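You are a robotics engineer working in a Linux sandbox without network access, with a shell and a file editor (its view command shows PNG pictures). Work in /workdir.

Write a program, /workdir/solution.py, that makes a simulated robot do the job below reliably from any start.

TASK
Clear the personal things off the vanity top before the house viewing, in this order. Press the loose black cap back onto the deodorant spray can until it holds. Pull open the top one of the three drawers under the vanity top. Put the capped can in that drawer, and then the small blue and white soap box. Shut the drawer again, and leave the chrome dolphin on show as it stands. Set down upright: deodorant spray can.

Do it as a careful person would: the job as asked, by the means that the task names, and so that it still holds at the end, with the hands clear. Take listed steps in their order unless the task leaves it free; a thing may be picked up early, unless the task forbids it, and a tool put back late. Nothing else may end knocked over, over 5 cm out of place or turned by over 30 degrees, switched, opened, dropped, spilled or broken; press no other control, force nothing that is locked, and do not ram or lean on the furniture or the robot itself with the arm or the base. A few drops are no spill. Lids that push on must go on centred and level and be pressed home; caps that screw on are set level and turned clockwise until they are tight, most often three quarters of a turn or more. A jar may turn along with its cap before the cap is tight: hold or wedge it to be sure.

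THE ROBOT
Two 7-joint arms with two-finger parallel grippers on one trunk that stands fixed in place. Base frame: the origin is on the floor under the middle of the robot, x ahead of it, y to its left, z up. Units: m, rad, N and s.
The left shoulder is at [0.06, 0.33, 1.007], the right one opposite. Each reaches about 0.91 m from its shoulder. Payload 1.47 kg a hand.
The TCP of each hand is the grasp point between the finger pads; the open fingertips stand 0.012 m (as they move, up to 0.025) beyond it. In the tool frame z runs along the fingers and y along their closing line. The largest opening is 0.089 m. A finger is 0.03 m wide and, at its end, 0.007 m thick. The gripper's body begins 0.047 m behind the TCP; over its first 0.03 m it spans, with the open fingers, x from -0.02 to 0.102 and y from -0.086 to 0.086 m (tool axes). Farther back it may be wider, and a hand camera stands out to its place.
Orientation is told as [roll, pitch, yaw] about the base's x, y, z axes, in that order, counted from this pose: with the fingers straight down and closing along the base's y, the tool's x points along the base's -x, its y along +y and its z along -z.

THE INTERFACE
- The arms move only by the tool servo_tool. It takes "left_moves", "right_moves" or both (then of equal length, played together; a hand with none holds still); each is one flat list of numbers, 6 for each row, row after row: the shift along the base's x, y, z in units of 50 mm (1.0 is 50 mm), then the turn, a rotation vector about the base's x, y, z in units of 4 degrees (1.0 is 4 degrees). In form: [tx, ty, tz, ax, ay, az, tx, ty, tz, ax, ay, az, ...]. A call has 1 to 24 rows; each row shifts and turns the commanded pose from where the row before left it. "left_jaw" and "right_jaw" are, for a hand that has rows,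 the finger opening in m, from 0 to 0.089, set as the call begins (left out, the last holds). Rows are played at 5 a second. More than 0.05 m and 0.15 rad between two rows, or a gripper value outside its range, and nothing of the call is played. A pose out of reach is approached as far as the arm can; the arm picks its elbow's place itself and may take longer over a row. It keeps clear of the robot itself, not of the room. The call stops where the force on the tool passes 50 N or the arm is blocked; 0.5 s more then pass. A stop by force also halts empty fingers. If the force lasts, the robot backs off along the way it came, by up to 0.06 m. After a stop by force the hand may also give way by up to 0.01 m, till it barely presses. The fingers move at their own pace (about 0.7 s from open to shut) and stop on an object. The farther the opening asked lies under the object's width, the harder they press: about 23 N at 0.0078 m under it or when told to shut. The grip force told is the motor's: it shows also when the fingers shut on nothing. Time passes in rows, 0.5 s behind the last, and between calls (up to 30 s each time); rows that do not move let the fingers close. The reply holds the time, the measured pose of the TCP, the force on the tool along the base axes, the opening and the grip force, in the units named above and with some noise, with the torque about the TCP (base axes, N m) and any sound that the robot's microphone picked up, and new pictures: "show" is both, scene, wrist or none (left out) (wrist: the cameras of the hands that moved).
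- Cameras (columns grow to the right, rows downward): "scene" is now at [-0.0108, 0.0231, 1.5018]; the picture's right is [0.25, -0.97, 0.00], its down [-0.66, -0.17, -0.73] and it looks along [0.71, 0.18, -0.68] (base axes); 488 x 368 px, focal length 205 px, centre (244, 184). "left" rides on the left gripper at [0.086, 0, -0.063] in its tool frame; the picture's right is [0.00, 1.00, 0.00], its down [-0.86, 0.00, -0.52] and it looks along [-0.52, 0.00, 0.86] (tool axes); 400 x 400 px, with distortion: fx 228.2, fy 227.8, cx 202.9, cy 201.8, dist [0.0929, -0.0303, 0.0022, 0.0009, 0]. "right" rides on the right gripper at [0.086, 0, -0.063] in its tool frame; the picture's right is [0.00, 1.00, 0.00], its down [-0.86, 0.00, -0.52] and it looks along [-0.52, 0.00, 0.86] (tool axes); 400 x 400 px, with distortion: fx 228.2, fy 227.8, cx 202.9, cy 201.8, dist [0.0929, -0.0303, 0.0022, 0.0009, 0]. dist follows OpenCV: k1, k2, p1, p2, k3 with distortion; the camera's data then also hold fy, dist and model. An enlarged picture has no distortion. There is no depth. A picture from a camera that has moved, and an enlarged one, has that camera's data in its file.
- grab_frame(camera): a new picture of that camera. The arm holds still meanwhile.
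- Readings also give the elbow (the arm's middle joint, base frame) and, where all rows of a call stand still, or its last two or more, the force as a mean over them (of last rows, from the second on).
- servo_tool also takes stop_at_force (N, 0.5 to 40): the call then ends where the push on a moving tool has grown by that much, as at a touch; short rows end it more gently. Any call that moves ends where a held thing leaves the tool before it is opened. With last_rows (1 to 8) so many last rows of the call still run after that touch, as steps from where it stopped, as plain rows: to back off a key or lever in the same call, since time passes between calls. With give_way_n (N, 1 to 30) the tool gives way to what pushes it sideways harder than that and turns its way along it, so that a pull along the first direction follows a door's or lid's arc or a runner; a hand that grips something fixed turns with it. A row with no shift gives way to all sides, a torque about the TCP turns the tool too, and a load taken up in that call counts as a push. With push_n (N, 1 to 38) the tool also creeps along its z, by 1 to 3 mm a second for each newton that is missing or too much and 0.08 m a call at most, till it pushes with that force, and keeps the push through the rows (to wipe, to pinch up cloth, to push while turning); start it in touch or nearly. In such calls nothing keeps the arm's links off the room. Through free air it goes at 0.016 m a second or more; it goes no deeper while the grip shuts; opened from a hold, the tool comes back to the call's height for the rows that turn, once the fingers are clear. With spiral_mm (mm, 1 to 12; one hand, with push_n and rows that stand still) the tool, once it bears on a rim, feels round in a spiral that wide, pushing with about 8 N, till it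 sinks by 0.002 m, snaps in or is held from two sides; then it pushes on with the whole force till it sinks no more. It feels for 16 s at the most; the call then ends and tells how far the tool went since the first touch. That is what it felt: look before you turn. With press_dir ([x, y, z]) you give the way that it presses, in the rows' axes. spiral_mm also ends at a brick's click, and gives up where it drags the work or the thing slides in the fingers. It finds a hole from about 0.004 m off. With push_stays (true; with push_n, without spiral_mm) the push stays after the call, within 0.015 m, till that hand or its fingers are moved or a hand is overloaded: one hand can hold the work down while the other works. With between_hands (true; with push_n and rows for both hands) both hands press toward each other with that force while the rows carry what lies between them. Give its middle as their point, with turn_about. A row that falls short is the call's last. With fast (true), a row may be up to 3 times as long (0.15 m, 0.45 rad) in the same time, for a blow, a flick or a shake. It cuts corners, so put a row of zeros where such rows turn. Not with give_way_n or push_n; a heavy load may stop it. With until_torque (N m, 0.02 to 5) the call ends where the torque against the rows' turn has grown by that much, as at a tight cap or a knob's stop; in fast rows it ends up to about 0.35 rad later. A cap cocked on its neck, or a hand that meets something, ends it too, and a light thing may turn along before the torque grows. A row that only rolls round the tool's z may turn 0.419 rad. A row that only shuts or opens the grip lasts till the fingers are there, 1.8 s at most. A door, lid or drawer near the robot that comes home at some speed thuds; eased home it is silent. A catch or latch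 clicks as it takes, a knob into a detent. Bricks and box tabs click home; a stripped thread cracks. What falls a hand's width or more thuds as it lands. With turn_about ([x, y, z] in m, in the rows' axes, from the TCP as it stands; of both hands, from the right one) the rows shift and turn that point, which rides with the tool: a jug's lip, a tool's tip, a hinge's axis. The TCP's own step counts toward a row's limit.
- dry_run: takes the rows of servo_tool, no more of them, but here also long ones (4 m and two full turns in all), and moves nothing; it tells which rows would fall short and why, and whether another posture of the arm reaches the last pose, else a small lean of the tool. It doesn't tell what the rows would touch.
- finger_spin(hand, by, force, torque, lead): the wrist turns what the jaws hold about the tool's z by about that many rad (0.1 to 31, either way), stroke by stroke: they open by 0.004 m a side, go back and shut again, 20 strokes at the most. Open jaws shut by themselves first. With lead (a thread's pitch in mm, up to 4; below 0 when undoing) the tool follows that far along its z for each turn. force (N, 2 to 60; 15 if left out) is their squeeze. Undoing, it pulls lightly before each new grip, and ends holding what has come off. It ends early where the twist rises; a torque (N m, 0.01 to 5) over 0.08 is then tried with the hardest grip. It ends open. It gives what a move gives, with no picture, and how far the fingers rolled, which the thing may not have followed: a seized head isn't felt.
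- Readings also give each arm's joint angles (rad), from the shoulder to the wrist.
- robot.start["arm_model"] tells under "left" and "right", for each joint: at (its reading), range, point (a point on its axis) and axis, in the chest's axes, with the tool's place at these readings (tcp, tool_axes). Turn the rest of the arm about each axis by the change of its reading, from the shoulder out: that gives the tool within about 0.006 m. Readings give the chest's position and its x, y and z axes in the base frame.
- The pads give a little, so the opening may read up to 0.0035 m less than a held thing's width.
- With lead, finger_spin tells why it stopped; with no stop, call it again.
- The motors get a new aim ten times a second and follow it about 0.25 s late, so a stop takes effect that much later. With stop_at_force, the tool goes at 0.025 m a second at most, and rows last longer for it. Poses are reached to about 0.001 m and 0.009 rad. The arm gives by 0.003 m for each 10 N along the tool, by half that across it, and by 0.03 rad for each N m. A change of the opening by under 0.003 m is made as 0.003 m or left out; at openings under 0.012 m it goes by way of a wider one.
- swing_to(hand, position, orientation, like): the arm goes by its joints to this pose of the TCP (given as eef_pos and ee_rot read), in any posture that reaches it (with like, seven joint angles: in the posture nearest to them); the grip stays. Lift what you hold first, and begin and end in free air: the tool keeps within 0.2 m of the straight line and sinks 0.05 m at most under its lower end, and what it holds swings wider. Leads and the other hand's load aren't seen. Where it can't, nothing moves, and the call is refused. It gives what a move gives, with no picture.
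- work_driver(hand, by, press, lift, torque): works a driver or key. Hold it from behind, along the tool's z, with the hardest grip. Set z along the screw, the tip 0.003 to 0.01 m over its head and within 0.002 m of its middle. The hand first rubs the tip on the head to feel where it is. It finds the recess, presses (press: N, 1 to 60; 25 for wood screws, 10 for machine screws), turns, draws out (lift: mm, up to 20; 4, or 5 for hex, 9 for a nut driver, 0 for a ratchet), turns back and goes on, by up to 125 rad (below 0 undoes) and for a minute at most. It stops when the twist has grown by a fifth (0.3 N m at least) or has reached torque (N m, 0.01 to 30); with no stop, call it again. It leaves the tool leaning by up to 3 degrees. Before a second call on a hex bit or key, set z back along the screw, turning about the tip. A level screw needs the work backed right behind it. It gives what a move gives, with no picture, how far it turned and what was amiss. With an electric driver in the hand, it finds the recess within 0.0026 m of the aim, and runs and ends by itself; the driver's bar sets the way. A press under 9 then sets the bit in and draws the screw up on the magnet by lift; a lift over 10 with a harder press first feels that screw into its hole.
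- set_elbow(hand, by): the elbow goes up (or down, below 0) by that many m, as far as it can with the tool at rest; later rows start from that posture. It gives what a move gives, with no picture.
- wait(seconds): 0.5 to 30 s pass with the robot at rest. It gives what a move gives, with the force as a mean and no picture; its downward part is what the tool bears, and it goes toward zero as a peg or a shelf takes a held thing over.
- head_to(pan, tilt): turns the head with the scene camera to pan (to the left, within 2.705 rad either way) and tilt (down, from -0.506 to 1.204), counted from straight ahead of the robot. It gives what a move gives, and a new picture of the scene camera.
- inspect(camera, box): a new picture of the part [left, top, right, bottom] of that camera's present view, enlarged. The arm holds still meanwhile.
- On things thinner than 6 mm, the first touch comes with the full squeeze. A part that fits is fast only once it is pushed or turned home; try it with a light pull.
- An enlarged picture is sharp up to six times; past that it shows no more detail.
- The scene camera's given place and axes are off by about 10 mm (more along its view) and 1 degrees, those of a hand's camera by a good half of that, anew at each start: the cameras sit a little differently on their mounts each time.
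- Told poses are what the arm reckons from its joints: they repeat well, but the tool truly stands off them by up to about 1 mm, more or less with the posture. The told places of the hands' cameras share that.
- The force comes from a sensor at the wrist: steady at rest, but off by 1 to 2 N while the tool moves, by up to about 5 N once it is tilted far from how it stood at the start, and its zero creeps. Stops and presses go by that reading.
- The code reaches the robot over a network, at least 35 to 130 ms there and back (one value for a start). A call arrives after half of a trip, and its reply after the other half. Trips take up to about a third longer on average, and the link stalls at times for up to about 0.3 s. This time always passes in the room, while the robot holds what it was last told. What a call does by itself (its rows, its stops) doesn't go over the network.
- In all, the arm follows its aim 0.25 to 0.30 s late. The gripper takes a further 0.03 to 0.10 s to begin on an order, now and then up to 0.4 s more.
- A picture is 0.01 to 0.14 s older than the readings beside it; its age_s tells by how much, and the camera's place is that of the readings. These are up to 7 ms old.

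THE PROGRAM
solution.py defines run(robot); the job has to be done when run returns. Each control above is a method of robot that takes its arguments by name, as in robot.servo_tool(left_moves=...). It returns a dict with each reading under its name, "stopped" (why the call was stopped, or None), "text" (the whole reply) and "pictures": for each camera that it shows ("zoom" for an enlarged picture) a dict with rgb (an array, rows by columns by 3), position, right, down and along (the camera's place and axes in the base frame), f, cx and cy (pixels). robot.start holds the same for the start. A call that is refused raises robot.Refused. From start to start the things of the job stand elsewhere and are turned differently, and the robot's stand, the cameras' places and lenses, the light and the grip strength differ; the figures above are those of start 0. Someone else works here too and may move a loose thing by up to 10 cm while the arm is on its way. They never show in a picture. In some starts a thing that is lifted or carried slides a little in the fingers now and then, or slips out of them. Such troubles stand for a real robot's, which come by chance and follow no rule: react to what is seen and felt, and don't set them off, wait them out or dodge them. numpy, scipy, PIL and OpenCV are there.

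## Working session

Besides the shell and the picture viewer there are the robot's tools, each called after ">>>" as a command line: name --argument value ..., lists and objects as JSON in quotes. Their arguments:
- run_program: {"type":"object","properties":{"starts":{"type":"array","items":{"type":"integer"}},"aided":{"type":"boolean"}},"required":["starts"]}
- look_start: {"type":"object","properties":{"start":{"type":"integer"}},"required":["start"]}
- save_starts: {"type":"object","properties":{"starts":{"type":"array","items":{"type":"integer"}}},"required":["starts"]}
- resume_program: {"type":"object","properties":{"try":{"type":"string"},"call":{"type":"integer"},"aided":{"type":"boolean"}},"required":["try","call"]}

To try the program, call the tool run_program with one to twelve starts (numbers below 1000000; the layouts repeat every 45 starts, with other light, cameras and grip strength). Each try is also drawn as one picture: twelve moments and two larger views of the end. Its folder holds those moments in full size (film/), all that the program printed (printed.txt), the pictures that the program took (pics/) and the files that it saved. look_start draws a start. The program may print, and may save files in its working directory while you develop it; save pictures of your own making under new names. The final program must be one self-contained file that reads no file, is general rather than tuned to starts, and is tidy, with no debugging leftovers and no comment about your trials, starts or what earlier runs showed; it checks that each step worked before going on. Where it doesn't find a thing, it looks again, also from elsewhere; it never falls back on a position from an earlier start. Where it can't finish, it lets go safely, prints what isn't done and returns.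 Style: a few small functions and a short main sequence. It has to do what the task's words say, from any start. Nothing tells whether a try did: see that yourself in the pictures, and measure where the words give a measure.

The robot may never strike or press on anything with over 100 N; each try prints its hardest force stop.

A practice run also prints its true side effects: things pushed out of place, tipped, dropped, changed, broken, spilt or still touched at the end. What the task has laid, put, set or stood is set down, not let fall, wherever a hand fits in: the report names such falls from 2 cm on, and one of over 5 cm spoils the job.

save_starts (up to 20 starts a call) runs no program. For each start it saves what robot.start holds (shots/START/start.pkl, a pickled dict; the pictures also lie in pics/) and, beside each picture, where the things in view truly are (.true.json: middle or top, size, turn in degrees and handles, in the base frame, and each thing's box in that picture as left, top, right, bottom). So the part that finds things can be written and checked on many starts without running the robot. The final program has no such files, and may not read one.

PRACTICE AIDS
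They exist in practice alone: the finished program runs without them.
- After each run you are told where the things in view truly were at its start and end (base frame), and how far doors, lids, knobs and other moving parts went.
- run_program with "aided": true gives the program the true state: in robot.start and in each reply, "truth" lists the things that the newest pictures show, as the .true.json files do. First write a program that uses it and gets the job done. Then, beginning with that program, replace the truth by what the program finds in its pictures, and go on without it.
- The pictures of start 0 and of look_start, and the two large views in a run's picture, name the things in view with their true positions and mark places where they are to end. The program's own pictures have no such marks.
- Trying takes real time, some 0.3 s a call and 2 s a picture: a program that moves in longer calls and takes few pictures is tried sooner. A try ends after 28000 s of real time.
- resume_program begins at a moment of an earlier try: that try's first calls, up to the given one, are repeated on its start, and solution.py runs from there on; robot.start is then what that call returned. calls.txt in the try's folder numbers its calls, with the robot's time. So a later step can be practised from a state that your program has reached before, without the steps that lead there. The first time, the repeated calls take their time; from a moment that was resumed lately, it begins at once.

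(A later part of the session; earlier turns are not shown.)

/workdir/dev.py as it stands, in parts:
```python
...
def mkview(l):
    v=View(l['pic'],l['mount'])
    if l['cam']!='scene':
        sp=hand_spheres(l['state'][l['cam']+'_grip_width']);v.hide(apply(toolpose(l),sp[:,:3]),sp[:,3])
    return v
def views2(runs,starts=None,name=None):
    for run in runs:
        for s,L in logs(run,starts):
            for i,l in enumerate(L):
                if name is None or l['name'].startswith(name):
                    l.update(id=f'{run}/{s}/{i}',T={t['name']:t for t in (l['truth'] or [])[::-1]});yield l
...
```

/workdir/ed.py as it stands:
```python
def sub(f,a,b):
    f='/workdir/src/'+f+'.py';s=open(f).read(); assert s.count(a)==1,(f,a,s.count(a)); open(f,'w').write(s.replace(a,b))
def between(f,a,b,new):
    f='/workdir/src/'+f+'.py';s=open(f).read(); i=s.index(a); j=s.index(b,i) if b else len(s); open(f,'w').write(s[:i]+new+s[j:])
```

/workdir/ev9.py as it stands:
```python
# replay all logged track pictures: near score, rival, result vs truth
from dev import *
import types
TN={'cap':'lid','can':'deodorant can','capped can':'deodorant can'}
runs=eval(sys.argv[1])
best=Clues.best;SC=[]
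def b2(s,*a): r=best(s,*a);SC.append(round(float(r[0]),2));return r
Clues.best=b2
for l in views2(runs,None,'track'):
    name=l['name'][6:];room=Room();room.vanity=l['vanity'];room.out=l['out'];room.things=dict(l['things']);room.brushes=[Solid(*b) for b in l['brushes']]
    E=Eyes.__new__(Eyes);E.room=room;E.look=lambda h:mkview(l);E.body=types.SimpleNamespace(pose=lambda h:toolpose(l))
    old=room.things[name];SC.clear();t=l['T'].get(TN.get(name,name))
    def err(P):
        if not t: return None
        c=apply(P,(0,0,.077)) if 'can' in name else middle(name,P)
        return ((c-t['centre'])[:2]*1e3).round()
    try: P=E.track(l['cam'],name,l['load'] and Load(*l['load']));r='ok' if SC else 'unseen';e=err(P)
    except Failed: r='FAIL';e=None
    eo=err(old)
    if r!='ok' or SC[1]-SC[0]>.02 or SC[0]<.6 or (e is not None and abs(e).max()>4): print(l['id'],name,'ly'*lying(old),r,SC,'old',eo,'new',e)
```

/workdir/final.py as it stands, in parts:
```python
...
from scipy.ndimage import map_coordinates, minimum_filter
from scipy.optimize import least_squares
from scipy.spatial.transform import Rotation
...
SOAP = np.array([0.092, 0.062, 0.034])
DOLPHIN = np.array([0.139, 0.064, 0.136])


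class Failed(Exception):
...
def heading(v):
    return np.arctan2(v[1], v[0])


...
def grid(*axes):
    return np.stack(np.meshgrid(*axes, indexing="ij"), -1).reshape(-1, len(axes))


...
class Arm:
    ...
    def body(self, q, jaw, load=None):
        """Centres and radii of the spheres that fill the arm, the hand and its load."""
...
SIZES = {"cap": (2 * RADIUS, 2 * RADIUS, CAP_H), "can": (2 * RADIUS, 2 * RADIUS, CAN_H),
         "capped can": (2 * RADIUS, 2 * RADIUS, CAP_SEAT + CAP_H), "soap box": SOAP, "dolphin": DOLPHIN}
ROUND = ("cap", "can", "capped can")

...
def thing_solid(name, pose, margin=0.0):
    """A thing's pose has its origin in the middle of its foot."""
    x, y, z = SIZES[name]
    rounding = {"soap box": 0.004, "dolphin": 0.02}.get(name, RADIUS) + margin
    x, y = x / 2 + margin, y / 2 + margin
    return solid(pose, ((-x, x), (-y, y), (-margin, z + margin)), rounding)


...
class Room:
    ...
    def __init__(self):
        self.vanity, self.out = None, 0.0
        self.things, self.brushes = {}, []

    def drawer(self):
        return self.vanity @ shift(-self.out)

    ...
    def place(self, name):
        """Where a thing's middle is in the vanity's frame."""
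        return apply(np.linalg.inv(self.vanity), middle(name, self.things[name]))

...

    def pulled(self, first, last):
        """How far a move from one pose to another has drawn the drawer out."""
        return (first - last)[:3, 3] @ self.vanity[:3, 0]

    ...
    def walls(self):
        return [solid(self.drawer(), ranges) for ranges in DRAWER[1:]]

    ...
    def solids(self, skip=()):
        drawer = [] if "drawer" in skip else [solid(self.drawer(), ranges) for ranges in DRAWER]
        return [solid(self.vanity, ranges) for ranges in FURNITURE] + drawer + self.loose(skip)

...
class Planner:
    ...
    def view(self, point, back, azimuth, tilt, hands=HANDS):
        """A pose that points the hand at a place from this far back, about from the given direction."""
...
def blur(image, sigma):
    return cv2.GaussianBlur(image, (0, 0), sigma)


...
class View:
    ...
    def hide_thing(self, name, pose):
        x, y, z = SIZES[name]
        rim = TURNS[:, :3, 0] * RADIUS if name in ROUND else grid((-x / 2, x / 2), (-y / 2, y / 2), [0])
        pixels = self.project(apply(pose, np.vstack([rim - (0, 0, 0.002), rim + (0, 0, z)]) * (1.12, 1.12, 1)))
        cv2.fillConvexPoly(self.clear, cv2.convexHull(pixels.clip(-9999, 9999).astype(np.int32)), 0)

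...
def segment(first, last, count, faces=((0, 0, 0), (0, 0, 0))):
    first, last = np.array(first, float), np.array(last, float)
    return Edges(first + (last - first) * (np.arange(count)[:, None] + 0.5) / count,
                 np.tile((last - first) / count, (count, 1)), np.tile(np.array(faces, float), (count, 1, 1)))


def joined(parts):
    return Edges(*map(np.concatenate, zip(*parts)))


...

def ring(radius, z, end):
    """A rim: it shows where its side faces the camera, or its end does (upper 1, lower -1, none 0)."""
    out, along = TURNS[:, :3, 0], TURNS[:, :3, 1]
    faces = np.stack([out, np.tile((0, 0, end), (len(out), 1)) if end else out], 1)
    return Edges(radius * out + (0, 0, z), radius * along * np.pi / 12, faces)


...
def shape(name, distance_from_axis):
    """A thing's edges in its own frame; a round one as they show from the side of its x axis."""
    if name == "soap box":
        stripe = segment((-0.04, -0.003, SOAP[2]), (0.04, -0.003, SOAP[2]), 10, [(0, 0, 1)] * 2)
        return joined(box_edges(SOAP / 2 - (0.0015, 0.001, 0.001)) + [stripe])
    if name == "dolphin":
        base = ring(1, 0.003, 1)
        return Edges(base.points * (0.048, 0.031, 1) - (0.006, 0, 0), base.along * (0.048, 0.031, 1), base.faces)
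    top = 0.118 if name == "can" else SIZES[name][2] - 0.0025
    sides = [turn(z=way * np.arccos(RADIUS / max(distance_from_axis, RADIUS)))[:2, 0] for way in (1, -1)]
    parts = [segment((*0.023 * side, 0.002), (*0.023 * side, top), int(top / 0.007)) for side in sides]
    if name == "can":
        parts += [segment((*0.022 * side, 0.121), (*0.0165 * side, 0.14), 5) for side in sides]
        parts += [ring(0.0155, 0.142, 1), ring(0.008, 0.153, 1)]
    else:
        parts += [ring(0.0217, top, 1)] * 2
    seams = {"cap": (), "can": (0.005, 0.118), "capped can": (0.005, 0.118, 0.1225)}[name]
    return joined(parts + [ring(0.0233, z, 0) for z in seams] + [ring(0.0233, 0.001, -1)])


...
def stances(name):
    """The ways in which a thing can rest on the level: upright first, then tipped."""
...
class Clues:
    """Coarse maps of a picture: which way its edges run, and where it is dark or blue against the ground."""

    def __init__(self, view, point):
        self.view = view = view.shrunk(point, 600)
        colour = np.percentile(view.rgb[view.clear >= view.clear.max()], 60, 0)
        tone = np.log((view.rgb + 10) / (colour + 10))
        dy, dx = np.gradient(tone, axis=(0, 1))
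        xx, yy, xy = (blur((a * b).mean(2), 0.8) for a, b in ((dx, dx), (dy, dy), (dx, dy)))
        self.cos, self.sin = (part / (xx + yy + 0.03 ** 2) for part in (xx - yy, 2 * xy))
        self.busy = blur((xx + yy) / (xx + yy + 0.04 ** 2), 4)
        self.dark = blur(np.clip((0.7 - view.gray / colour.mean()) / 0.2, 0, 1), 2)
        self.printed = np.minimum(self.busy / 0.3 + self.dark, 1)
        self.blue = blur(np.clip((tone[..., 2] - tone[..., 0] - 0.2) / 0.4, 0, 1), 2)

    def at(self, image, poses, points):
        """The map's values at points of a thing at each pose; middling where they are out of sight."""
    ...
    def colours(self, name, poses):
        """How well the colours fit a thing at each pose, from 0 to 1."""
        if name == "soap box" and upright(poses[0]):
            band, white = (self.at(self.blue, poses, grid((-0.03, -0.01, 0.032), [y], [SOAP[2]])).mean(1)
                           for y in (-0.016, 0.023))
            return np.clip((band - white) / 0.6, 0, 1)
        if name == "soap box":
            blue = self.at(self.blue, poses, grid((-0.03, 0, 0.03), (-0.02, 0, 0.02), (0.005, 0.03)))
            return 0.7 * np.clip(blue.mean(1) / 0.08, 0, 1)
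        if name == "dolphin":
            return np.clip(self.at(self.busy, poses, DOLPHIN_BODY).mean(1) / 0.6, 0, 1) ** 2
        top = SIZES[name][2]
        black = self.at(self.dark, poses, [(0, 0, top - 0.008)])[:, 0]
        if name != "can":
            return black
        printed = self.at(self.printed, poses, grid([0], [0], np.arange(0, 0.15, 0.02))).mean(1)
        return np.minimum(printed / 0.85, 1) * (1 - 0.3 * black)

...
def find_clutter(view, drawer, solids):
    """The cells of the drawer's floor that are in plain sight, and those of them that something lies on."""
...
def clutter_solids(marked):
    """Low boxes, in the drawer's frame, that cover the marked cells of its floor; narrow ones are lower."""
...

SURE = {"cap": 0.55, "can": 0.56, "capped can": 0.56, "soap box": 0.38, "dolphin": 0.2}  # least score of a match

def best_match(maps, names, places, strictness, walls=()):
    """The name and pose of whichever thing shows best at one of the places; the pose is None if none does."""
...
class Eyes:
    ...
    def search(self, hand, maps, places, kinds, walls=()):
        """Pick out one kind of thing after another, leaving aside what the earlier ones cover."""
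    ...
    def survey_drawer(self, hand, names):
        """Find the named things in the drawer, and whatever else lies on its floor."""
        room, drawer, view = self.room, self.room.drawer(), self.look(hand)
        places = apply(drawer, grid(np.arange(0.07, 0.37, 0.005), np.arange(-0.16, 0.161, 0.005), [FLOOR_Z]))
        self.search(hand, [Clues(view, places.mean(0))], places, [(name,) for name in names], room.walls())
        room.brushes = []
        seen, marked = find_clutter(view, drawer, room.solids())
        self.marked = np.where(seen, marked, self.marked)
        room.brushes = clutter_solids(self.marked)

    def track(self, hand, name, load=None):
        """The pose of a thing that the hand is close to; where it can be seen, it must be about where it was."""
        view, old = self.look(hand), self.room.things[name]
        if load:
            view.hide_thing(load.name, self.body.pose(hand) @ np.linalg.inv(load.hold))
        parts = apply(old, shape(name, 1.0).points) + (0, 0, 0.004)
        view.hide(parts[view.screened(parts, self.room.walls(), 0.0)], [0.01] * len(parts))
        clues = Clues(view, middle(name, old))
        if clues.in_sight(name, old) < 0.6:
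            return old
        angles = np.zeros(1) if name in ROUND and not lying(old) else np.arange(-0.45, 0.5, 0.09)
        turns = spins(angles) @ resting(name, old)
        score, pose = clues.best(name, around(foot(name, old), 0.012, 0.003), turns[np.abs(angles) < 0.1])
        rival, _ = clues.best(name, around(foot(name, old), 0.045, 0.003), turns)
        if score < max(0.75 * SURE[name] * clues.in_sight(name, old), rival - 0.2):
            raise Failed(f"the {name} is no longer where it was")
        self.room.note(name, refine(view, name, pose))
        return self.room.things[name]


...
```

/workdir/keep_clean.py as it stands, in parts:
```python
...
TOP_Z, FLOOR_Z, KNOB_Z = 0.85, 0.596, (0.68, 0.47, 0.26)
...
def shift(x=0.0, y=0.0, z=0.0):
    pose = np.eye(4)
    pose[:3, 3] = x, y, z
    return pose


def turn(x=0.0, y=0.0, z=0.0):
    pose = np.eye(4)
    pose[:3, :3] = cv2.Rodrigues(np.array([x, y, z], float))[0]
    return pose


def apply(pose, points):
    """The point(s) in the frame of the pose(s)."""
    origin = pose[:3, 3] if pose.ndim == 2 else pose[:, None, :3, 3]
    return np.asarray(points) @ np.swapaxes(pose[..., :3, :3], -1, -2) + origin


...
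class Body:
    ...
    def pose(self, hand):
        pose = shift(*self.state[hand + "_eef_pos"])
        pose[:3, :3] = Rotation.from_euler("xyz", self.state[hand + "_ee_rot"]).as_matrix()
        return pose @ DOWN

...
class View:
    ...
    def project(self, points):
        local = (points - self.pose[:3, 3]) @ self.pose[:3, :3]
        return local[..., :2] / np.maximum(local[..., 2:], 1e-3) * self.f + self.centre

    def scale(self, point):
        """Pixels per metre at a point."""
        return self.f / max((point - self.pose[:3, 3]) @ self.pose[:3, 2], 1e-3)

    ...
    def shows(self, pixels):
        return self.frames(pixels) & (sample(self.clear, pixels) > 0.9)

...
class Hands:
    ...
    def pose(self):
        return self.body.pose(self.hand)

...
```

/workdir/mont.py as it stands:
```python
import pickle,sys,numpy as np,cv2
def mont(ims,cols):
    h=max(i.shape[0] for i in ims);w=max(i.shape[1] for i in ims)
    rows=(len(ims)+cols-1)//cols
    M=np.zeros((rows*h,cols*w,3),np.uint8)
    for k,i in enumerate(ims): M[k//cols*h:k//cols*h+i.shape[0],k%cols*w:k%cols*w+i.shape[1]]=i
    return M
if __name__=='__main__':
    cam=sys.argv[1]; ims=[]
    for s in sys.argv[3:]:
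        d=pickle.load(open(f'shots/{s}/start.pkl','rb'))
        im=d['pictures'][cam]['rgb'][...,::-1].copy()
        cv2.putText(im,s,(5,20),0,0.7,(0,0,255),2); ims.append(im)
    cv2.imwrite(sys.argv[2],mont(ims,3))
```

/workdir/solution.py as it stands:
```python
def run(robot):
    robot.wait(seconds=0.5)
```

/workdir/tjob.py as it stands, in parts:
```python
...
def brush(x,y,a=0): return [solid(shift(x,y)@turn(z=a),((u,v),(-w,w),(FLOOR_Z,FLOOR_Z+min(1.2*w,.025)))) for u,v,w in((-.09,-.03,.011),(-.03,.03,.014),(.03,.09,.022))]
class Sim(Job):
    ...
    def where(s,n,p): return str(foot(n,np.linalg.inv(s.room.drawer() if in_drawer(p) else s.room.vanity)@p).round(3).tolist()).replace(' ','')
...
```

```bash
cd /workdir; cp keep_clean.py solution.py
cat > rb2.py <<'E'
from dev import *
ims=[]
for run,s in((37,212),(39,268),(34,9),(30,13),(39,262)):
  k=0
  for l in views2([run],[s]):
    for t in l['truth'] or []:
        if 'brush' not in t['name'] or l['cam']=='scene' or k>=4: continue
        v=mkview(l);P=shift(*t['centre'][:2],FLOOR_Z)@turn(z=np.radians(t['yaw']))
        if v.scale(P[:3,3])<900 or not v.shows(v.project(apply(P,[(-.08,0,.01),(.08,0,.01)]))).all(): continue
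        X,Y=np.meshgrid(np.arange(-.12,.12,1/3000),np.arange(.035,-.035,-1/3000));p=v.project(apply(P,np.dstack([X,Y,np.full(X.shape,.012)]))).astype(np.float32)-.5
        im=cv2.remap(l['pic']['rgb'][...,::-1].copy(),p[...,0],p[...,1],cv2.INTER_CUBIC)
        e=apply(np.linalg.inv(P),v.pose[:3,3]);cv2.putText(im,f"{l['id']} tilt {t['tilt']} eye {(e[:2]/e[2]).round(2)}",(5,15),0,.5,(0,0,255))
        for x in range(60,720,60): cv2.line(im,(x,100),(x,110),(0,255,0) if x!=360 else (0,0,255))
        ims.append(im);k+=1
print(len(ims));ims+=[ims[0]*0]*(len(ims)%2);cv2.imwrite('v/a.png',np.vstack([np.hstack(ims[i:i+2]) for i in range(0,min(len(ims),14),2)]))
E
python rb2.py
```

```text
13
```

View /workdir/v/a.png

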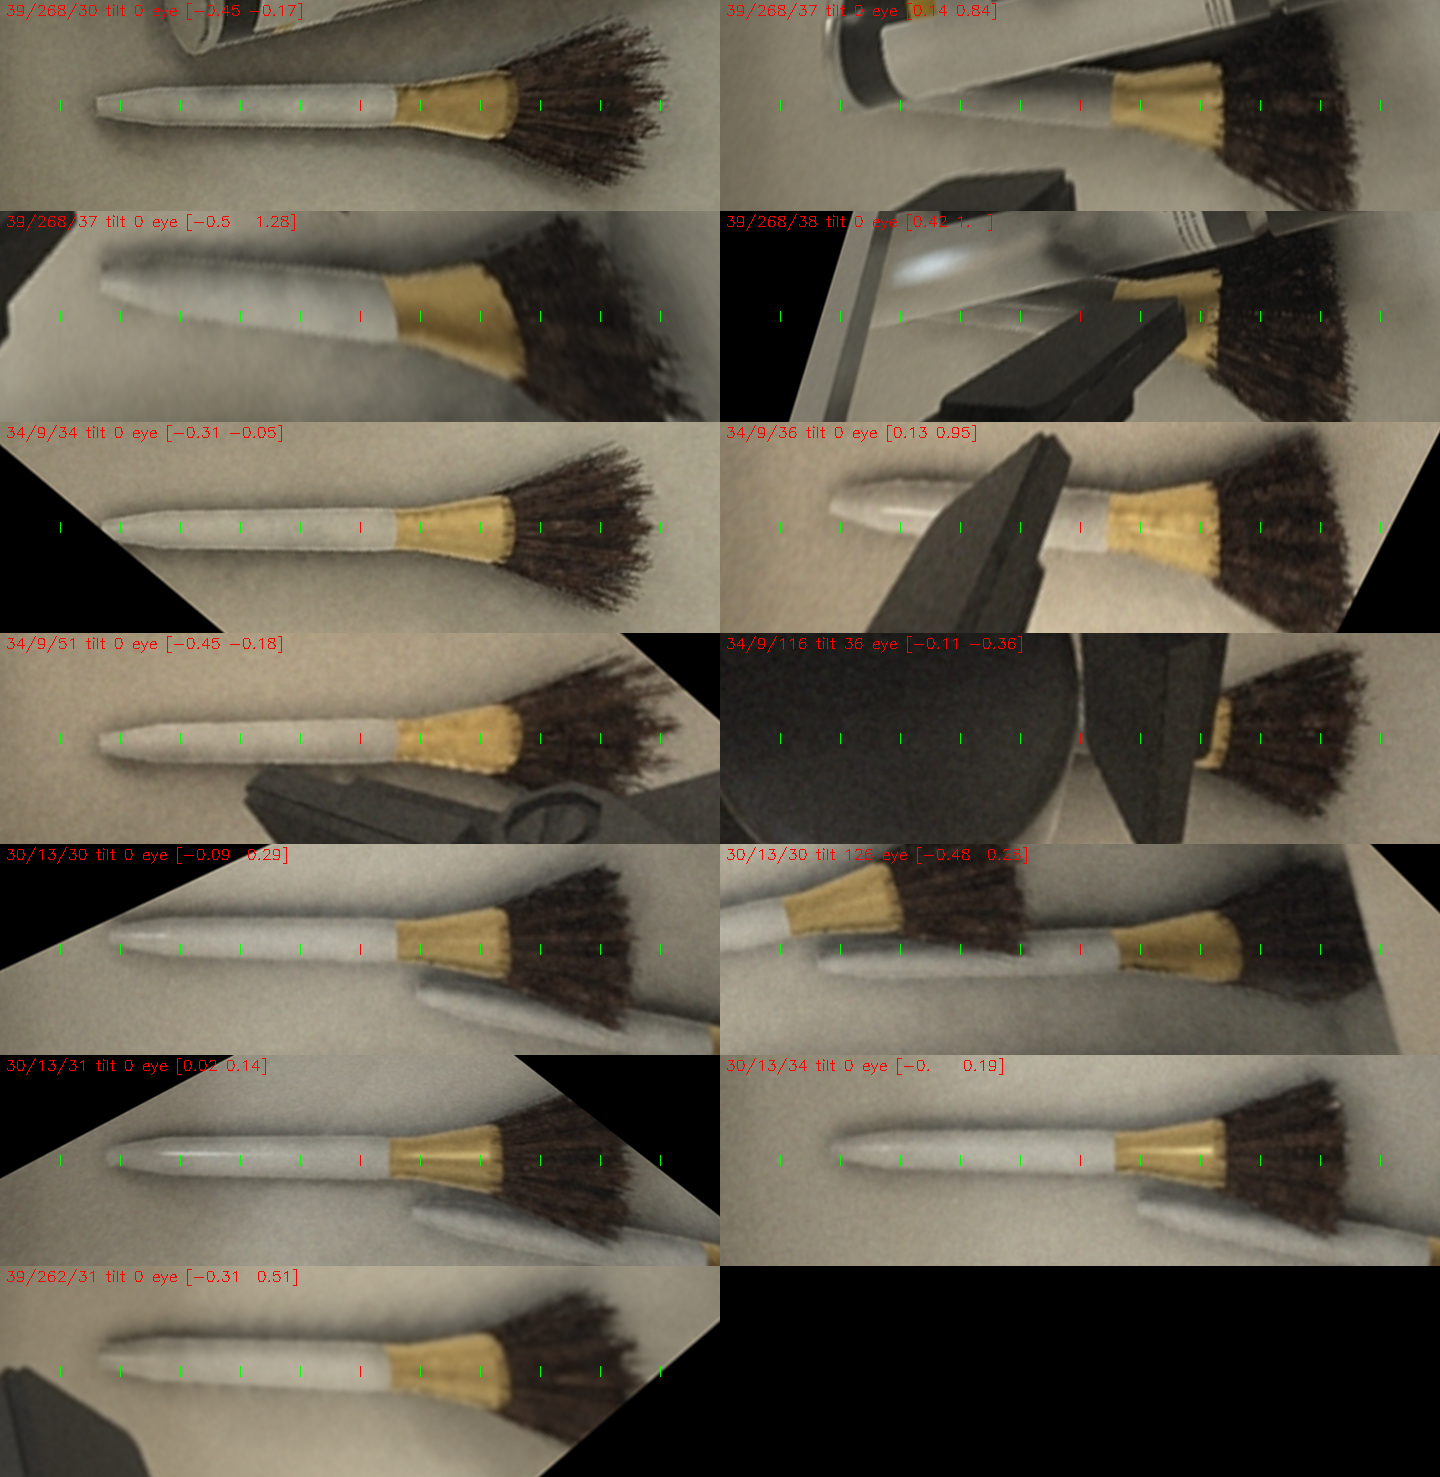

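```bash
cd /workdir; cat ed.py; grep -n "brushes" src/*.py *.py | grep -v "^solution\|^final\|^keep_clean" | cut -c1-170; cat tjob.py; cat src/b_arm.py | sed -n 1,40p
```

```text
def sub(f,a,b):
    f='/workdir/src/'+f+'.py';s=open(f).read(); assert s.count(a)==1,(f,a,s.count(a)); open(f,'w').write(s.replace(a,b))
def between(f,a,b,new):
    f='/workdir/src/'+f+'.py';s=open(f).read(); i=s.index(a); j=s.index(b,i) if b else len(s); open(f,'w').write(s[:i]+new+s[j:])
src/c_room.py:97:        self.things, self.brushes = {}, []
src/c_room.py:136:        return [brush._replace(pose=self.drawer() @ brush.pose) for brush in self.brushes] + [
src/f_eyes.py:115:        room.brushes = []
src/f_eyes.py:118:        room.brushes = clutter_solids(self.marked)
devtail.py:20:          vanity=J.room.vanity,out=J.room.out,things=dict(J.room.things),load=J.load and tuple(J.load),brushes=[tuple(b) for b in J.room.brushes],
ev9.py:10:    name=l['name'][6:];room=Room();room.vanity=l['vanity'];room.out=l['out'];room.things=dict(l['things']);room.brushes=[Solid(*b) for b in l['brushes']]
resume_tail.py:7:    room.vanity=l['vanity'];room.out=l['out'];room.things=dict(l['things']);room.brushes=[Solid(*b) for b in l['brushes']]
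resume_tail.py:18:    return o+' brushes '+' '.join(f"{apply(D,t['centre'])[:2].round(3)}/{t['yaw']:.0f}" for t in T if t['name']=='makeup brush')
stub_eyes.py:59:        if not s.room.brushes: print('  brushes',[(b[:2,3].round(3).tolist(),round(heading(b[:3,0]),2)) for b in B])
stub_eyes.py:60:        if B or not s.room.brushes: s.room.brushes=[solid(b,((-.087,.087),(-.016,.016),(0,.031))) for b in B]
t9.py:5:    room.vanity=l['vanity'];room.out=l['out'];room.things=dict(l['things']);room.brushes=[Solid(*b) for b in l['brushes']]
tjob.py:17:        room.brushes=brush(.204,-.042)+brush(.293,-.126)
tly.py:2:# true-ish brushes (drawer frame): segments with radius
tplan.py:16:    room.brushes=brush(.204,-.042)+brush(.293,-.126)
x3.py:3:    if SHOW: print(f' {s.body.state["t"]:.0f} #{len(LOG)-1}',can_truth(s).replace(' brushes ',' ')[:90]);SHOW.clear()
x3.py:20:        try: J.attempt(J.stow,n);print(' DONE',can_truth(J).replace(' brushes ',' '),end='')
import sys,time,types
from dev import *
from truthroom import *
def desc(p,k='pick'):
    if p is None: return 'NONE'
    return f"{p.hand[0]} c{p.cost:.1f} t{lean(p.poses[k]):+.1f}"
def brush(x,y,a=0): return [solid(shift(x,y)@turn(z=a),((u,v),(-w,w),(FLOOR_Z,FLOOR_Z+min(1.2*w,.025)))) for u,v,w in((-.09,-.03,.011),(-.03,.03,.014),(.03,.09,.022))]
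class Sim(Job):
    def __init__(s,k):
        S,T=load(k);room=s.room=Room();d=T['vanity top drawer'];s.out=f'{k:2d}'
        room.vanity=shift(*d['handles'][0][:2])@turn(z=heading(-np.array(d['axis'])))
        room.things['cap']=room.vanity@shift(.148,-.21,TOP_Z)
        room.things['can']=shift(*T['deodorant can']['centre'][:2],TOP_Z)
        room.things['soap box']=shift(*T['soap box']['centre'][:2],TOP_Z)@turn(z=np.radians(T['soap box']['yaw']))
        D=json.load(open('dolphins.json')) if os.path.exists('dolphins.json') else {}
        room.things['dolphin']=room.vanity@shift(*D.get(str(k),(.243,-.45)),TOP_Z)
        room.brushes=brush(.204,-.042)+brush(.293,-.126)
        s.body=types.SimpleNamespace(arms={h:Arm(S,h) for h in HANDS},robot=types.SimpleNamespace(Refused=KeyError),heard='');s.plan=Planner(s.body.arms,room)
        s.eyes=types.SimpleNamespace(examine=lambda *a:0,measure_drawer=lambda *a:0);s.hand='right';s.pose=lambda:np.eye(4)
    def survey(s,*a):pass
    look_closer=look_in_drawer=look_at_drawers=rise=back_out=arrive=release=move=survey
    def where(s,n,p): return str(foot(n,np.linalg.inv(s.room.drawer() if in_drawer(p) else s.room.vanity)@p).round(3).tolist()).replace(' ','')
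    def take(s,n,p):
        if not p: s.out+=' | take NONE';raise Failed('x')
        s.out+=f' | {n} '+desc(p)+' E'*(len(p.poses['way'])>3)+f" L{foot(n,p.poses['way'][1]@np.linalg.inv(p.poses['place'])@p.poses['goal'])[2]-TOP_Z:.2f} "
    def set_on(s,*a):pass
    def press(s,*a): s.body.heard='snap'
    def bring(s,n,p):
        s.take(n,p);s.room.things[n]=g=p.poses['goal'];s.out+=f"{lean(p.poses['place']):+.1f} {'IN' if in_drawer(g) else 'top'}{'-lying' if lying(g) else ''}"+s.where(n,g)
    def bear_on(s,n,p,f):
        if not p: s.out+=' | drag NONE';raise Failed('x')
        pose=s.room.things[n];o=(p.poses['end']-p.poses['touch'])[:3,3]
        if rolling(n,pose): a=unit(pose[:3,2]*(1,1,0));o=o-(o-o@a*a)/2
        s.room.things[n]=shift(*o)@pose;s.out+=' | drag '+desc(p,'touch')+s.where(n,pose)+'>'+s.where(n,s.room.things[n])
    def slide_drawer(s,tr):
        room=s.room;p=s.plan.slide(tr)
        if not p: s.out+=' slide NONE';raise Failed('x')
        room.slide_to(room.out-room.pulled(p.poses['end'],p.poses['grip']));s.out+=f" {p.hand[0]}{'K' if p.poses['grip'][2,3]<.7 else 'R'}{room.out:.2f}"
    def do(s,*steps):
        for st in steps:
            for _ in range(8):
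                try:
                    if getattr(s,st[0])(*st[1:]): break
                except Failed as e: s.out+=' FAIL '+str(e);return False
            else: s.out+=' LOOP';return False
        return True
ALL=[('cap_can',),('open_drawer',),('stow','capped can'),('stow','capped can','soap box'),('shut_drawer',)]
if __name__=='__main__':
  for k in [int(a) for a in sys.argv[1:]] or range(45):
    t=time.time();s=Sim(k);s.do(*ALL);print(s.out,f'{time.time()-t:.0f}s',flush=True)
# ---------------------------------------------------------------- arm model

def hand_spheres(jaw):
    """Spheres [x, y, z, radius] in the tool frame that fill the hand at this opening."""
    y, reach = jaw / 2, 0.013 * np.sqrt(max(0.0, 1 - (jaw / OPEN) ** 2))
    side = [(0.008, y + 0.004, reach, 0.007), (-0.008, y + 0.004, reach, 0.007),
            (0.006, y + 0.005, reach - 0.018, 0.009), (-0.006, y + 0.005, reach - 0.018, 0.009),
            (0, y + 0.012, reach - 0.036, 0.012), (0, y + 0.028, reach - 0.052, 0.014),
            (0, y / 2 + 0.034, -0.072, 0.014), (0, 0.024, -0.074, 0.027), (0, 0.02, -0.1, 0.034)]
    middle = [(0, 0, -0.074, 0.027), (0, 0, -0.13, 0.04), (0, 0, -0.165, 0.041),
              (0, 0, -0.205, 0.045), (0, 0, -0.245, 0.05),
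              (0.088, 0, -0.076, 0.022), (0.058, 0, -0.105, 0.012), (-0.043, 0, -0.108, 0.025)]
    return np.array(side + [(a, -b, c, r) for a, b, c, r in side] + middle)


class Arm:
    """Kinematics of one arm, for many postures at once."""

    def __init__(self, start, hand):
        model, chest = start["arm_model"][hand], np.array(start["chest axes"]).T
        self.rest, self.limits = np.array(model["at"]), np.array(model["range"])
        self.points = np.array(model["point"]) @ chest.T + start["chest position"]
        self.axes = unit(np.array(model["axis"]) @ chest.T)
        self.tool = shift(*(chest @ model["tcp"] + start["chest position"]))
        self.tool[:3, :3] = Rotation.from_matrix(chest @ np.array(model["tool_axes"]).T).as_matrix()
        self.twists = np.zeros((7, 4, 4))
        self.twists[:, :3, :3] = np.cross(np.eye(3), self.axes[:, None])
        self.twists[:, :3, 3] = np.cross(self.points, self.axes)
        self.shoulder, self.sign = self.points[0], np.sign(self.axes[0, 2])
        _, _, upper, elbow, wrist, _, _ = self.points
        along = self.axes[4] * np.sign(self.axes[4] @ (wrist - elbow))
        side = -self.axes[5]
        self.spheres = [(1, (upper + self.shoulder) / 2, 0.08), (2, upper, 0.06), (3, elbow, 0.095),
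                        (3, wrist - 0.32 * along, 0.065), (3, wrist - 0.24 * along, 0.055),
                        (4, wrist - 0.17 * along, 0.052), (4, wrist - 0.15 * along + 0.05 * side, 0.05),
                        (4, wrist - 0.11 * along + 0.08 * side, 0.042),
                        (4, wrist - 0.06 * along + 0.085 * side, 0.04),
                        (4, wrist + 0.075 * side, 0.05), (5, wrist, 0.058)]

    def links(self, q):
```

```bash
cd /workdir; python - <<'E'
from ed import *
sub('a_base','DOLPHIN = np.array([0.139, 0.064, 0.136])\n','DOLPHIN = np.array([0.139, 0.064, 0.136])\nBRUSH = np.array([0.173, 0.014, 0.02])  # as wide as its handle; x points to its head\n')
sub('a_base','import least_squares','import least_squares, linear_sum_assignment')
sub('c_room','''"capped can": (2 * RADIUS, 2 * RADIUS, CAP_SEAT + CAP_H), "soap box": SOAP, "dolphin": DOLPHIN}''',
 '''"capped can": (2 * RADIUS, 2 * RADIUS, CAP_SEAT + CAP_H),
         "soap box": SOAP, "dolphin": DOLPHIN, "brush": BRUSH}''')
sub('c_room','{"soap box": 0.004, "dolphin": 0.02}.get(name, RADIUS) + margin','(RADIUS if name in ROUND else 0.02 if name == "dolphin" else 0.004) + margin')
sub('c_room','''        self.vanity, self.out = None, 0.0
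        self.things, self.brushes = {}, []
''','''        self.vanity, self.out, self.things = None, 0.0, {}
        self.clutter, self.brushes, self.homes = [], [], []  # in the drawer's frame; brushes first lay at homes
''')
sub('c_room','[brush._replace(pose=self.drawer() @ brush.pose) for brush in self.brushes]','[body._replace(pose=self.drawer() @ body.pose) for body in self.clutter]')
sub('c_room','''    def pulled(self''','''    def strays(self):
        """The brushes that have been pushed off their places, each with its place."""
        ends = grid((-BRUSH[0] / 2, BRUSH[0] / 2), [0], [0])
        gaps = np.reshape([np.linalg.norm(apply(pose, ends) - apply(home, ends), axis=1).max()
                           for pose in self.brushes for home in self.homes], (len(self.brushes), len(self.homes)))
        return [(self.brushes[i], self.homes[j]) for i, j in zip(*linear_sum_assignment(gaps ** 2))
                if gaps[i, j] > 0.04]

    def pulled(self''')
sub('f_find','''    top = 0.118 if name''','''    if name == "brush":
        left, right = BRUSH_SIDE, BRUSH_SIDE * (1, -1, 1)
        return joined([segment(a, b, int((b - a)[0] / 0.007)) for side in (left, right)
                       for a, b in zip(side, side[1:])] + [segment(left[k], right[k], 3) for k in (2, 3)])
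    top = 0.118 if name''')
sub('f_find','''

def ring(''','''BRUSH_SIDE = np.array([(-0.084, 0.003, 0.004), (-0.066, 0.0065, 0.006), (0.011, 0.007, 0.011),
                       (0.048, 0.0115, 0.014), (0.08, 0.025, 0.017)])  # along its handle, ferrule and head


def ring(''')
sub('f_find','''    if name == "dolphin":
        return [TURNS]
''','''    if name in ("dolphin", "brush"):
        return [TURNS if name == "dolphin" else turns]
''')
sub('f_find','''        self.blue = blur(np.clip((tone[..., 2] - tone[..., 0] - 0.2) / 0.4, 0, 1), 2)
''','''        self.blue = blur(np.clip((tone[..., 2] - tone[..., 0] - 0.2) / 0.4, 0, 1), 2)
        self.gold = blur(np.clip((tone[..., 0] - tone[..., 2] - 0.1) / 0.3, 0, 1), 1)
''')
sub('f_find','where it is dark or blue against the ground','where it is dark, blue or golden')
sub('f_find','''        top = SIZES[name][2]
        black''','''        if name == "brush":
            ferrule = self.at(self.gold, poses, grid((0.024, 0.036), [0], [0.013])).mean(1)
            return ferrule * self.at(self.dark, poses, grid((0.06, 0.07), [0], [0.016])).mean(1)
        top = SIZES[name][2]
        black''')
sub('f_eyes','"dolphin": 0.2}  # least score of a match','"dolphin": 0.2,\n        "brush": 0.3}')
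sub('f_eyes','SURE = {','SURE = {')
between('f_eyes','        self.search(hand, [Clues(view, places.mean(0))]','    def track','''        clues, room.clutter, room.brushes = Clues(view, places.mean(0)), [], []
        self.search(hand, [clues], places, [(name,) for name in names], room.walls())
        seen, marked = find_clutter(view, drawer, room.solids())
        self.marked = np.where(seen, marked, self.marked)
        room.clutter = clutter_solids(self.marked)
        for _ in range(2):
            _, pose = best_match([clues], ["brush"], places, 1)
            if pose is not None:
                clues.view.hide_thing("brush", pose)
                room.brushes.append(np.linalg.inv(drawer) @ pose)
        room.homes = room.homes or room.brushes

''')
E
sed -i 's/for b in J.room.brushes/for b in J.room.clutter/' devtail.py; sed -i 's/room.brushes=/room.clutter=/' resume_tail.py tjob.py ev9.py
cat > ev13.py <<'E'
from dev import *
runs=[int(a) for a in sys.argv[1:]]
for l in views2(runs,name='survey_drawer'):
    v=mkview(l);D=l['vanity']@shift(-l['out']);t=time.time()
    places=apply(D,grid(np.arange(0.07,0.37,0.005),np.arange(-0.16,0.161,0.005),[FLOOR_Z]));c=Clues(v,places.mean(0));o=''
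    for n,key in(('capped can','deodorant can'),('soap box','soap box')): pass
    for k in range(3):
        s,p=c.best('brush',places,stances('brush')[0]);c.view.hide_thing('brush',p);P=np.linalg.inv(D)@p
        o+=f' | {s:.2f} {P[0,3]:.3f} {P[1,3]:+.3f} {np.degrees(heading(P[:3,0])):+4.0f}'
    print(l['id'].ljust(10),f"{l['out']:.2f}",o,f'{time.time()-t:.1f}s',flush=True)
E
export OMP_NUM_THREADS=1 OPENBLAS_NUM_THREADS=1; (python ev13.py 35 36 39 > o1.txt &  python ev13.py 30 34 37 > o2.txt; wait); wc -l o1.txt o2.txt; head -30 o1.txt
```

```text
  182 o1.txt
  132 o2.txt
  314 total
35/91/28   0.27  | 0.67 0.296 -0.125   -7 | 0.65 0.206 -0.042   -2 | 0.09 0.304 -0.117   -3 0.5s
35/91/37   0.27  | 0.68 0.296 -0.126   -7 | 0.65 0.205 -0.042   -2 | 0.10 0.215 -0.034   +0 0.6s
35/91/39   0.27  | 0.67 0.296 -0.126   -7 | 0.66 0.206 -0.042   -2 | 0.08 0.210 -0.052   -3 0.7s
35/91/48   0.27  | 0.68 0.295 -0.125   -7 | 0.63 0.206 -0.042   -2 | 0.07 0.316 -0.109  -36 0.5s
35/97/19   0.27  | 0.69 0.294 -0.126   -7 | 0.63 0.203 -0.042   -2 | 0.09 0.302 -0.117   -3 0.5s
35/97/28   0.27  | 0.70 0.293 -0.125   -7 | 0.66 0.203 -0.042   -2 | 0.07 0.298 -0.109  -34 0.4s
35/97/31   0.27  | 0.70 0.293 -0.126   -7 | 0.67 0.202 -0.042   -2 | 0.08 0.291 -0.116  -26 0.6s
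35/97/40   0.27  | 0.69 0.293 -0.125   -7 | 0.64 0.203 -0.041   -2 | 0.09 0.223 -0.019  -35 0.5s
35/98/19   0.27  | 0.65 0.296 -0.126   -5 | 0.64 0.206 -0.042   -2 | 0.11 0.213 -0.034   -1 0.5s
35/98/28   0.27  | 0.66 0.296 -0.126   -6 | 0.62 0.206 -0.042   -2 | 0.10 0.213 -0.034   -1 0.6s
35/98/30   0.27  | 0.67 0.296 -0.126   -6 | 0.62 0.206 -0.042   -2 | 0.10 0.212 -0.035   +0 0.6s
35/98/32   0.27  | 0.63 0.297 -0.126   -6 | 0.59 0.207 -0.041   -4 | 0.12 0.298 -0.113   -3 0.7s
35/98/40   0.27  | 0.65 0.296 -0.126   -6 | 0.63 0.205 -0.042   -2 | 0.11 0.210 -0.035   +0 0.6s
35/98/49   0.27  | 0.66 0.296 -0.126   -6 | 0.58 0.206 -0.042   -2 | 0.09 0.244 -0.110 -174 0.6s
35/103/19  0.27  | 0.66 0.296 -0.126   -7 | 0.61 0.205 -0.041   -1 | 0.08 0.216 -0.041  +10 0.5s
35/103/28  0.27  | 0.69 0.296 -0.126   -7 | 0.61 0.205 -0.041   -2 | 0.07 0.238 -0.121 -172 0.7s
35/103/30  0.27  | 0.69 0.296 -0.126   -7 | 0.61 0.205 -0.041   -2 | 0.08 0.301 -0.110  -35 0.6s
35/103/39  0.27  | 0.67 0.294 -0.126   -7 | 0.60 0.205 -0.041   -2 | 0.08 0.319 -0.110  -36 0.8s
35/104/84  0.20  | 0.71 0.206 -0.043   -2 | 0.10 0.214 -0.046  +10 | 0.09 0.337 -0.094  -95 0.6s
35/104/93  0.20  | 0.69 0.205 -0.042   -2 | 0.08 0.220 -0.034   -1 | 0.06 0.200 -0.049 -179 0.7s
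35/104/95  0.20  | 0.71 0.206 -0.042   -2 | 0.09 0.219 -0.044   +9 | 0.08 0.211 -0.044  -12 0.7s
35/104/104 0.20  | 0.69 0.205 -0.042   -2 | 0.10 0.220 -0.043   +9 | 0.08 0.211 -0.041  -13 0.6s
35/104/113 0.20  | 0.70 0.206 -0.043   -1 | 0.09 0.336 -0.094  -95 | 0.08 0.220 -0.044  +11 0.7s
35/112/20  0.27  | 0.62 0.297 -0.125   -7 | 0.58 0.206 -0.041   -2 | 0.09 0.207 -0.050  +16 0.5s
35/112/29  0.27  | 0.64 0.296 -0.124   -7 | 0.58 0.206 -0.040   -2 | 0.10 0.300 -0.121 -162 0.7s
35/112/31  0.27  | 0.62 0.296 -0.124   -7 | 0.60 0.206 -0.041   -2 | 0.09 0.300 -0.121 -162 0.6s
35/112/38  0.27  | 0.61 0.297 -0.125   -6 | 0.57 0.207 -0.040   -2 | 0.10 0.300 -0.123 -163 0.7s
35/112/47  0.27  | 0.61 0.295 -0.125   -7 | 0.61 0.204 -0.041   -2 | 0.10 0.300 -0.122 -162 0.6s
35/120/19  0.27  | 0.66 0.206 -0.040   -2 | 0.71 0.294 -0.125   -7 | 0.08 0.210 -0.047  +16 0.7s
35/120/28  0.27  | 0.72 0.295 -0.125   -7 | 0.64 0.205 -0.041   -2 | 0.08 0.238 -0.118 -168 0.6s
```

```bash
cd /workdir; cat o1.txt o2.txt | python -c "
import sys
last=None
for ln in sys.stdin:
    p=ln.split('|');v=[list(map(float,x.split()[:4])) for x in p[1:]]
    homes=[(.205,-.042),(.294,-.126)]
    ok=all(any(s>.45 and abs(x-a)<.008 and abs(y-b)<.008 for s,x,y,_ in v[:2]) for a,b in homes) and v[2][0]<.2
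    if not ok:
        key=(ln.split('/')[:2],[(round(s,1),round(x,2),round(y,2)) for s,x,y,_ in v if s>.2])
        if key!=last: print(ln.rstrip())
        last=key
"
```

```text
35/104/84  0.20  | 0.71 0.206 -0.043   -2 | 0.10 0.214 -0.046  +10 | 0.09 0.337 -0.094  -95 0.6s
35/104/93  0.20  | 0.69 0.205 -0.042   -2 | 0.08 0.220 -0.034   -1 | 0.06 0.200 -0.049 -179 0.7s
35/104/95  0.20  | 0.71 0.206 -0.042   -2 | 0.09 0.219 -0.044   +9 | 0.08 0.211 -0.044  -12 0.7s
35/104/104 0.20  | 0.69 0.205 -0.042   -2 | 0.10 0.220 -0.043   +9 | 0.08 0.211 -0.041  -13 0.6s
35/104/113 0.20  | 0.70 0.206 -0.043   -1 | 0.09 0.336 -0.094  -95 | 0.08 0.220 -0.044  +11 0.7s
39/239/19  0.20  | 0.69 0.206 -0.042   -2 | 0.16 0.341 -0.101  -97 | 0.09 0.215 -0.034   -1 0.5s
30/0/42    0.27  | 0.77 0.291 -0.125   -7 | 0.75 0.215 -0.039   -7 | 0.14 0.225 -0.050   -7 0.5s
30/0/46    0.27  | 0.77 0.291 -0.125   -7 | 0.73 0.237 -0.029  -22 | 0.10 0.308 -0.103  -43 0.6s
30/0/52    0.27  | 0.76 0.291 -0.126   -7 | 0.69 0.237 -0.029  -22 | 0.10 0.312 -0.104  -43 0.5s
30/13/28   0.27  | 0.68 0.203 -0.039   -2 | 0.42 0.299 -0.074  -14 | 0.12 0.240 -0.115  -25 0.5s
30/13/32   0.27  | 0.71 0.203 -0.040   -2 | 0.45 0.306 -0.079  -13 | 0.11 0.218 -0.123  -23 0.6s
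30/13/36   0.27  | 0.68 0.203 -0.040   -2 | 0.51 0.296 -0.076  -13 | 0.13 0.129 -0.126 -179 0.5s
30/13/40   0.27  | 0.69 0.203 -0.040   -2 | 0.58 0.299 -0.076  -11 | 0.13 0.136 -0.117  -19 0.5s
30/13/55   0.27  | 0.71 0.200 -0.041   -2 | 0.54 0.296 -0.078  -11 | 0.09 0.212 -0.040  +10 0.6s
30/13/72   0.27  | 0.71 0.209 -0.039   -5 | 0.45 0.304 -0.080  -13 | 0.07 0.329 -0.096 +144 0.5s
30/13/76   0.27  | 0.63 0.301 -0.079  -11 | 0.68 0.209 -0.039   -5 | 0.07 0.340 -0.100 +144 0.5s
30/13/79   0.27  | 0.71 0.209 -0.039   -6 | 0.41 0.301 -0.077  -11 | 0.08 0.211 -0.040   +8 0.6s
30/13/82   0.27  | 0.71 0.210 -0.038   -6 | 0.59 0.297 -0.077  -11 | 0.08 0.211 -0.038   +5 0.5s
30/13/85   0.27  | 0.70 0.206 -0.038   -6 | 0.44 0.304 -0.079  -13 | 0.09 0.210 -0.039   +4 0.6s
30/13/88   0.27  | 0.71 0.209 -0.038   -6 | 0.60 0.296 -0.076  -11 | 0.07 0.326 -0.095 +144 0.4s
30/13/94   0.27  | 0.69 0.206 -0.038   -6 | 0.45 0.304 -0.079  -11 | 0.08 0.209 -0.038   +5 0.5s
34/5/100   0.27  | 0.66 0.292 -0.126   -7 | 0.57 0.201 -0.069  -13 | 0.10 0.319 -0.137 +145 0.7s
34/5/159   0.27  | 0.64 0.293 -0.126   -7 | 0.54 0.200 -0.069  -13 | 0.11 0.320 -0.137 +145 0.6s
34/5/163   0.27  | 0.66 0.292 -0.126   -5 | 0.58 0.200 -0.068  -16 | 0.10 0.318 -0.138 +144 0.6s
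34/9/125   0.27  | 0.69 0.282 -0.078  +20 | 0.70 0.296 -0.125   -5 | 0.10 0.278 -0.067  +23 0.7s
34/9/131   0.27  | 0.69 0.283 -0.078  +20 | 0.72 0.295 -0.125   -5 | 0.09 0.307 -0.138   -5 0.6s
37/208/19  0.15  | 0.71 0.208 -0.042   -2 | 0.08 0.210 -0.044  +14 | 0.09 0.291 +0.004 -100 0.6s
37/212/28  0.27  | 0.67 0.296 -0.125   -7 | 0.61 0.296 -0.059  +20 | 0.12 0.306 -0.042  +24 0.6s
37/212/32  0.27  | 0.65 0.296 -0.126   -6 | 0.59 0.297 -0.058  +20 | 0.11 0.291 -0.048  +24 0.6s
37/212/38  0.27  | 0.67 0.296 -0.126   -7 | 0.61 0.295 -0.059  +21 | 0.11 0.290 -0.049  +25 0.7s
37/212/46  0.27  | 0.66 0.296 -0.125   -7 | 0.59 0.296 -0.058  +21 | 0.11 0.301 -0.043  +25 0.6s
37/212/52  0.27  | 0.66 0.295 -0.125   -7 | 0.58 0.296 -0.058  +21 | 0.12 0.291 -0.048  +25 0.9s
37/212/60  0.27  | 0.67 0.295 -0.126   -6 | 0.61 0.295 -0.059  +21 | 0.12 0.289 -0.048  +24 0.7s
37/212/66  0.27  | 0.68 0.295 -0.125   -7 | 0.61 0.294 -0.059  +21 | 0.12 0.289 -0.048  +24 0.6s
37/212/72  0.27  | 0.67 0.295 -0.126   -6 | 0.61 0.293 -0.059  +21 | 0.11 0.297 -0.044  +25 0.6s
37/212/74  0.27  | 0.67 0.295 -0.125   -6 | 0.62 0.295 -0.058  +21 | 0.11 0.287 -0.048  +25 0.6s
```

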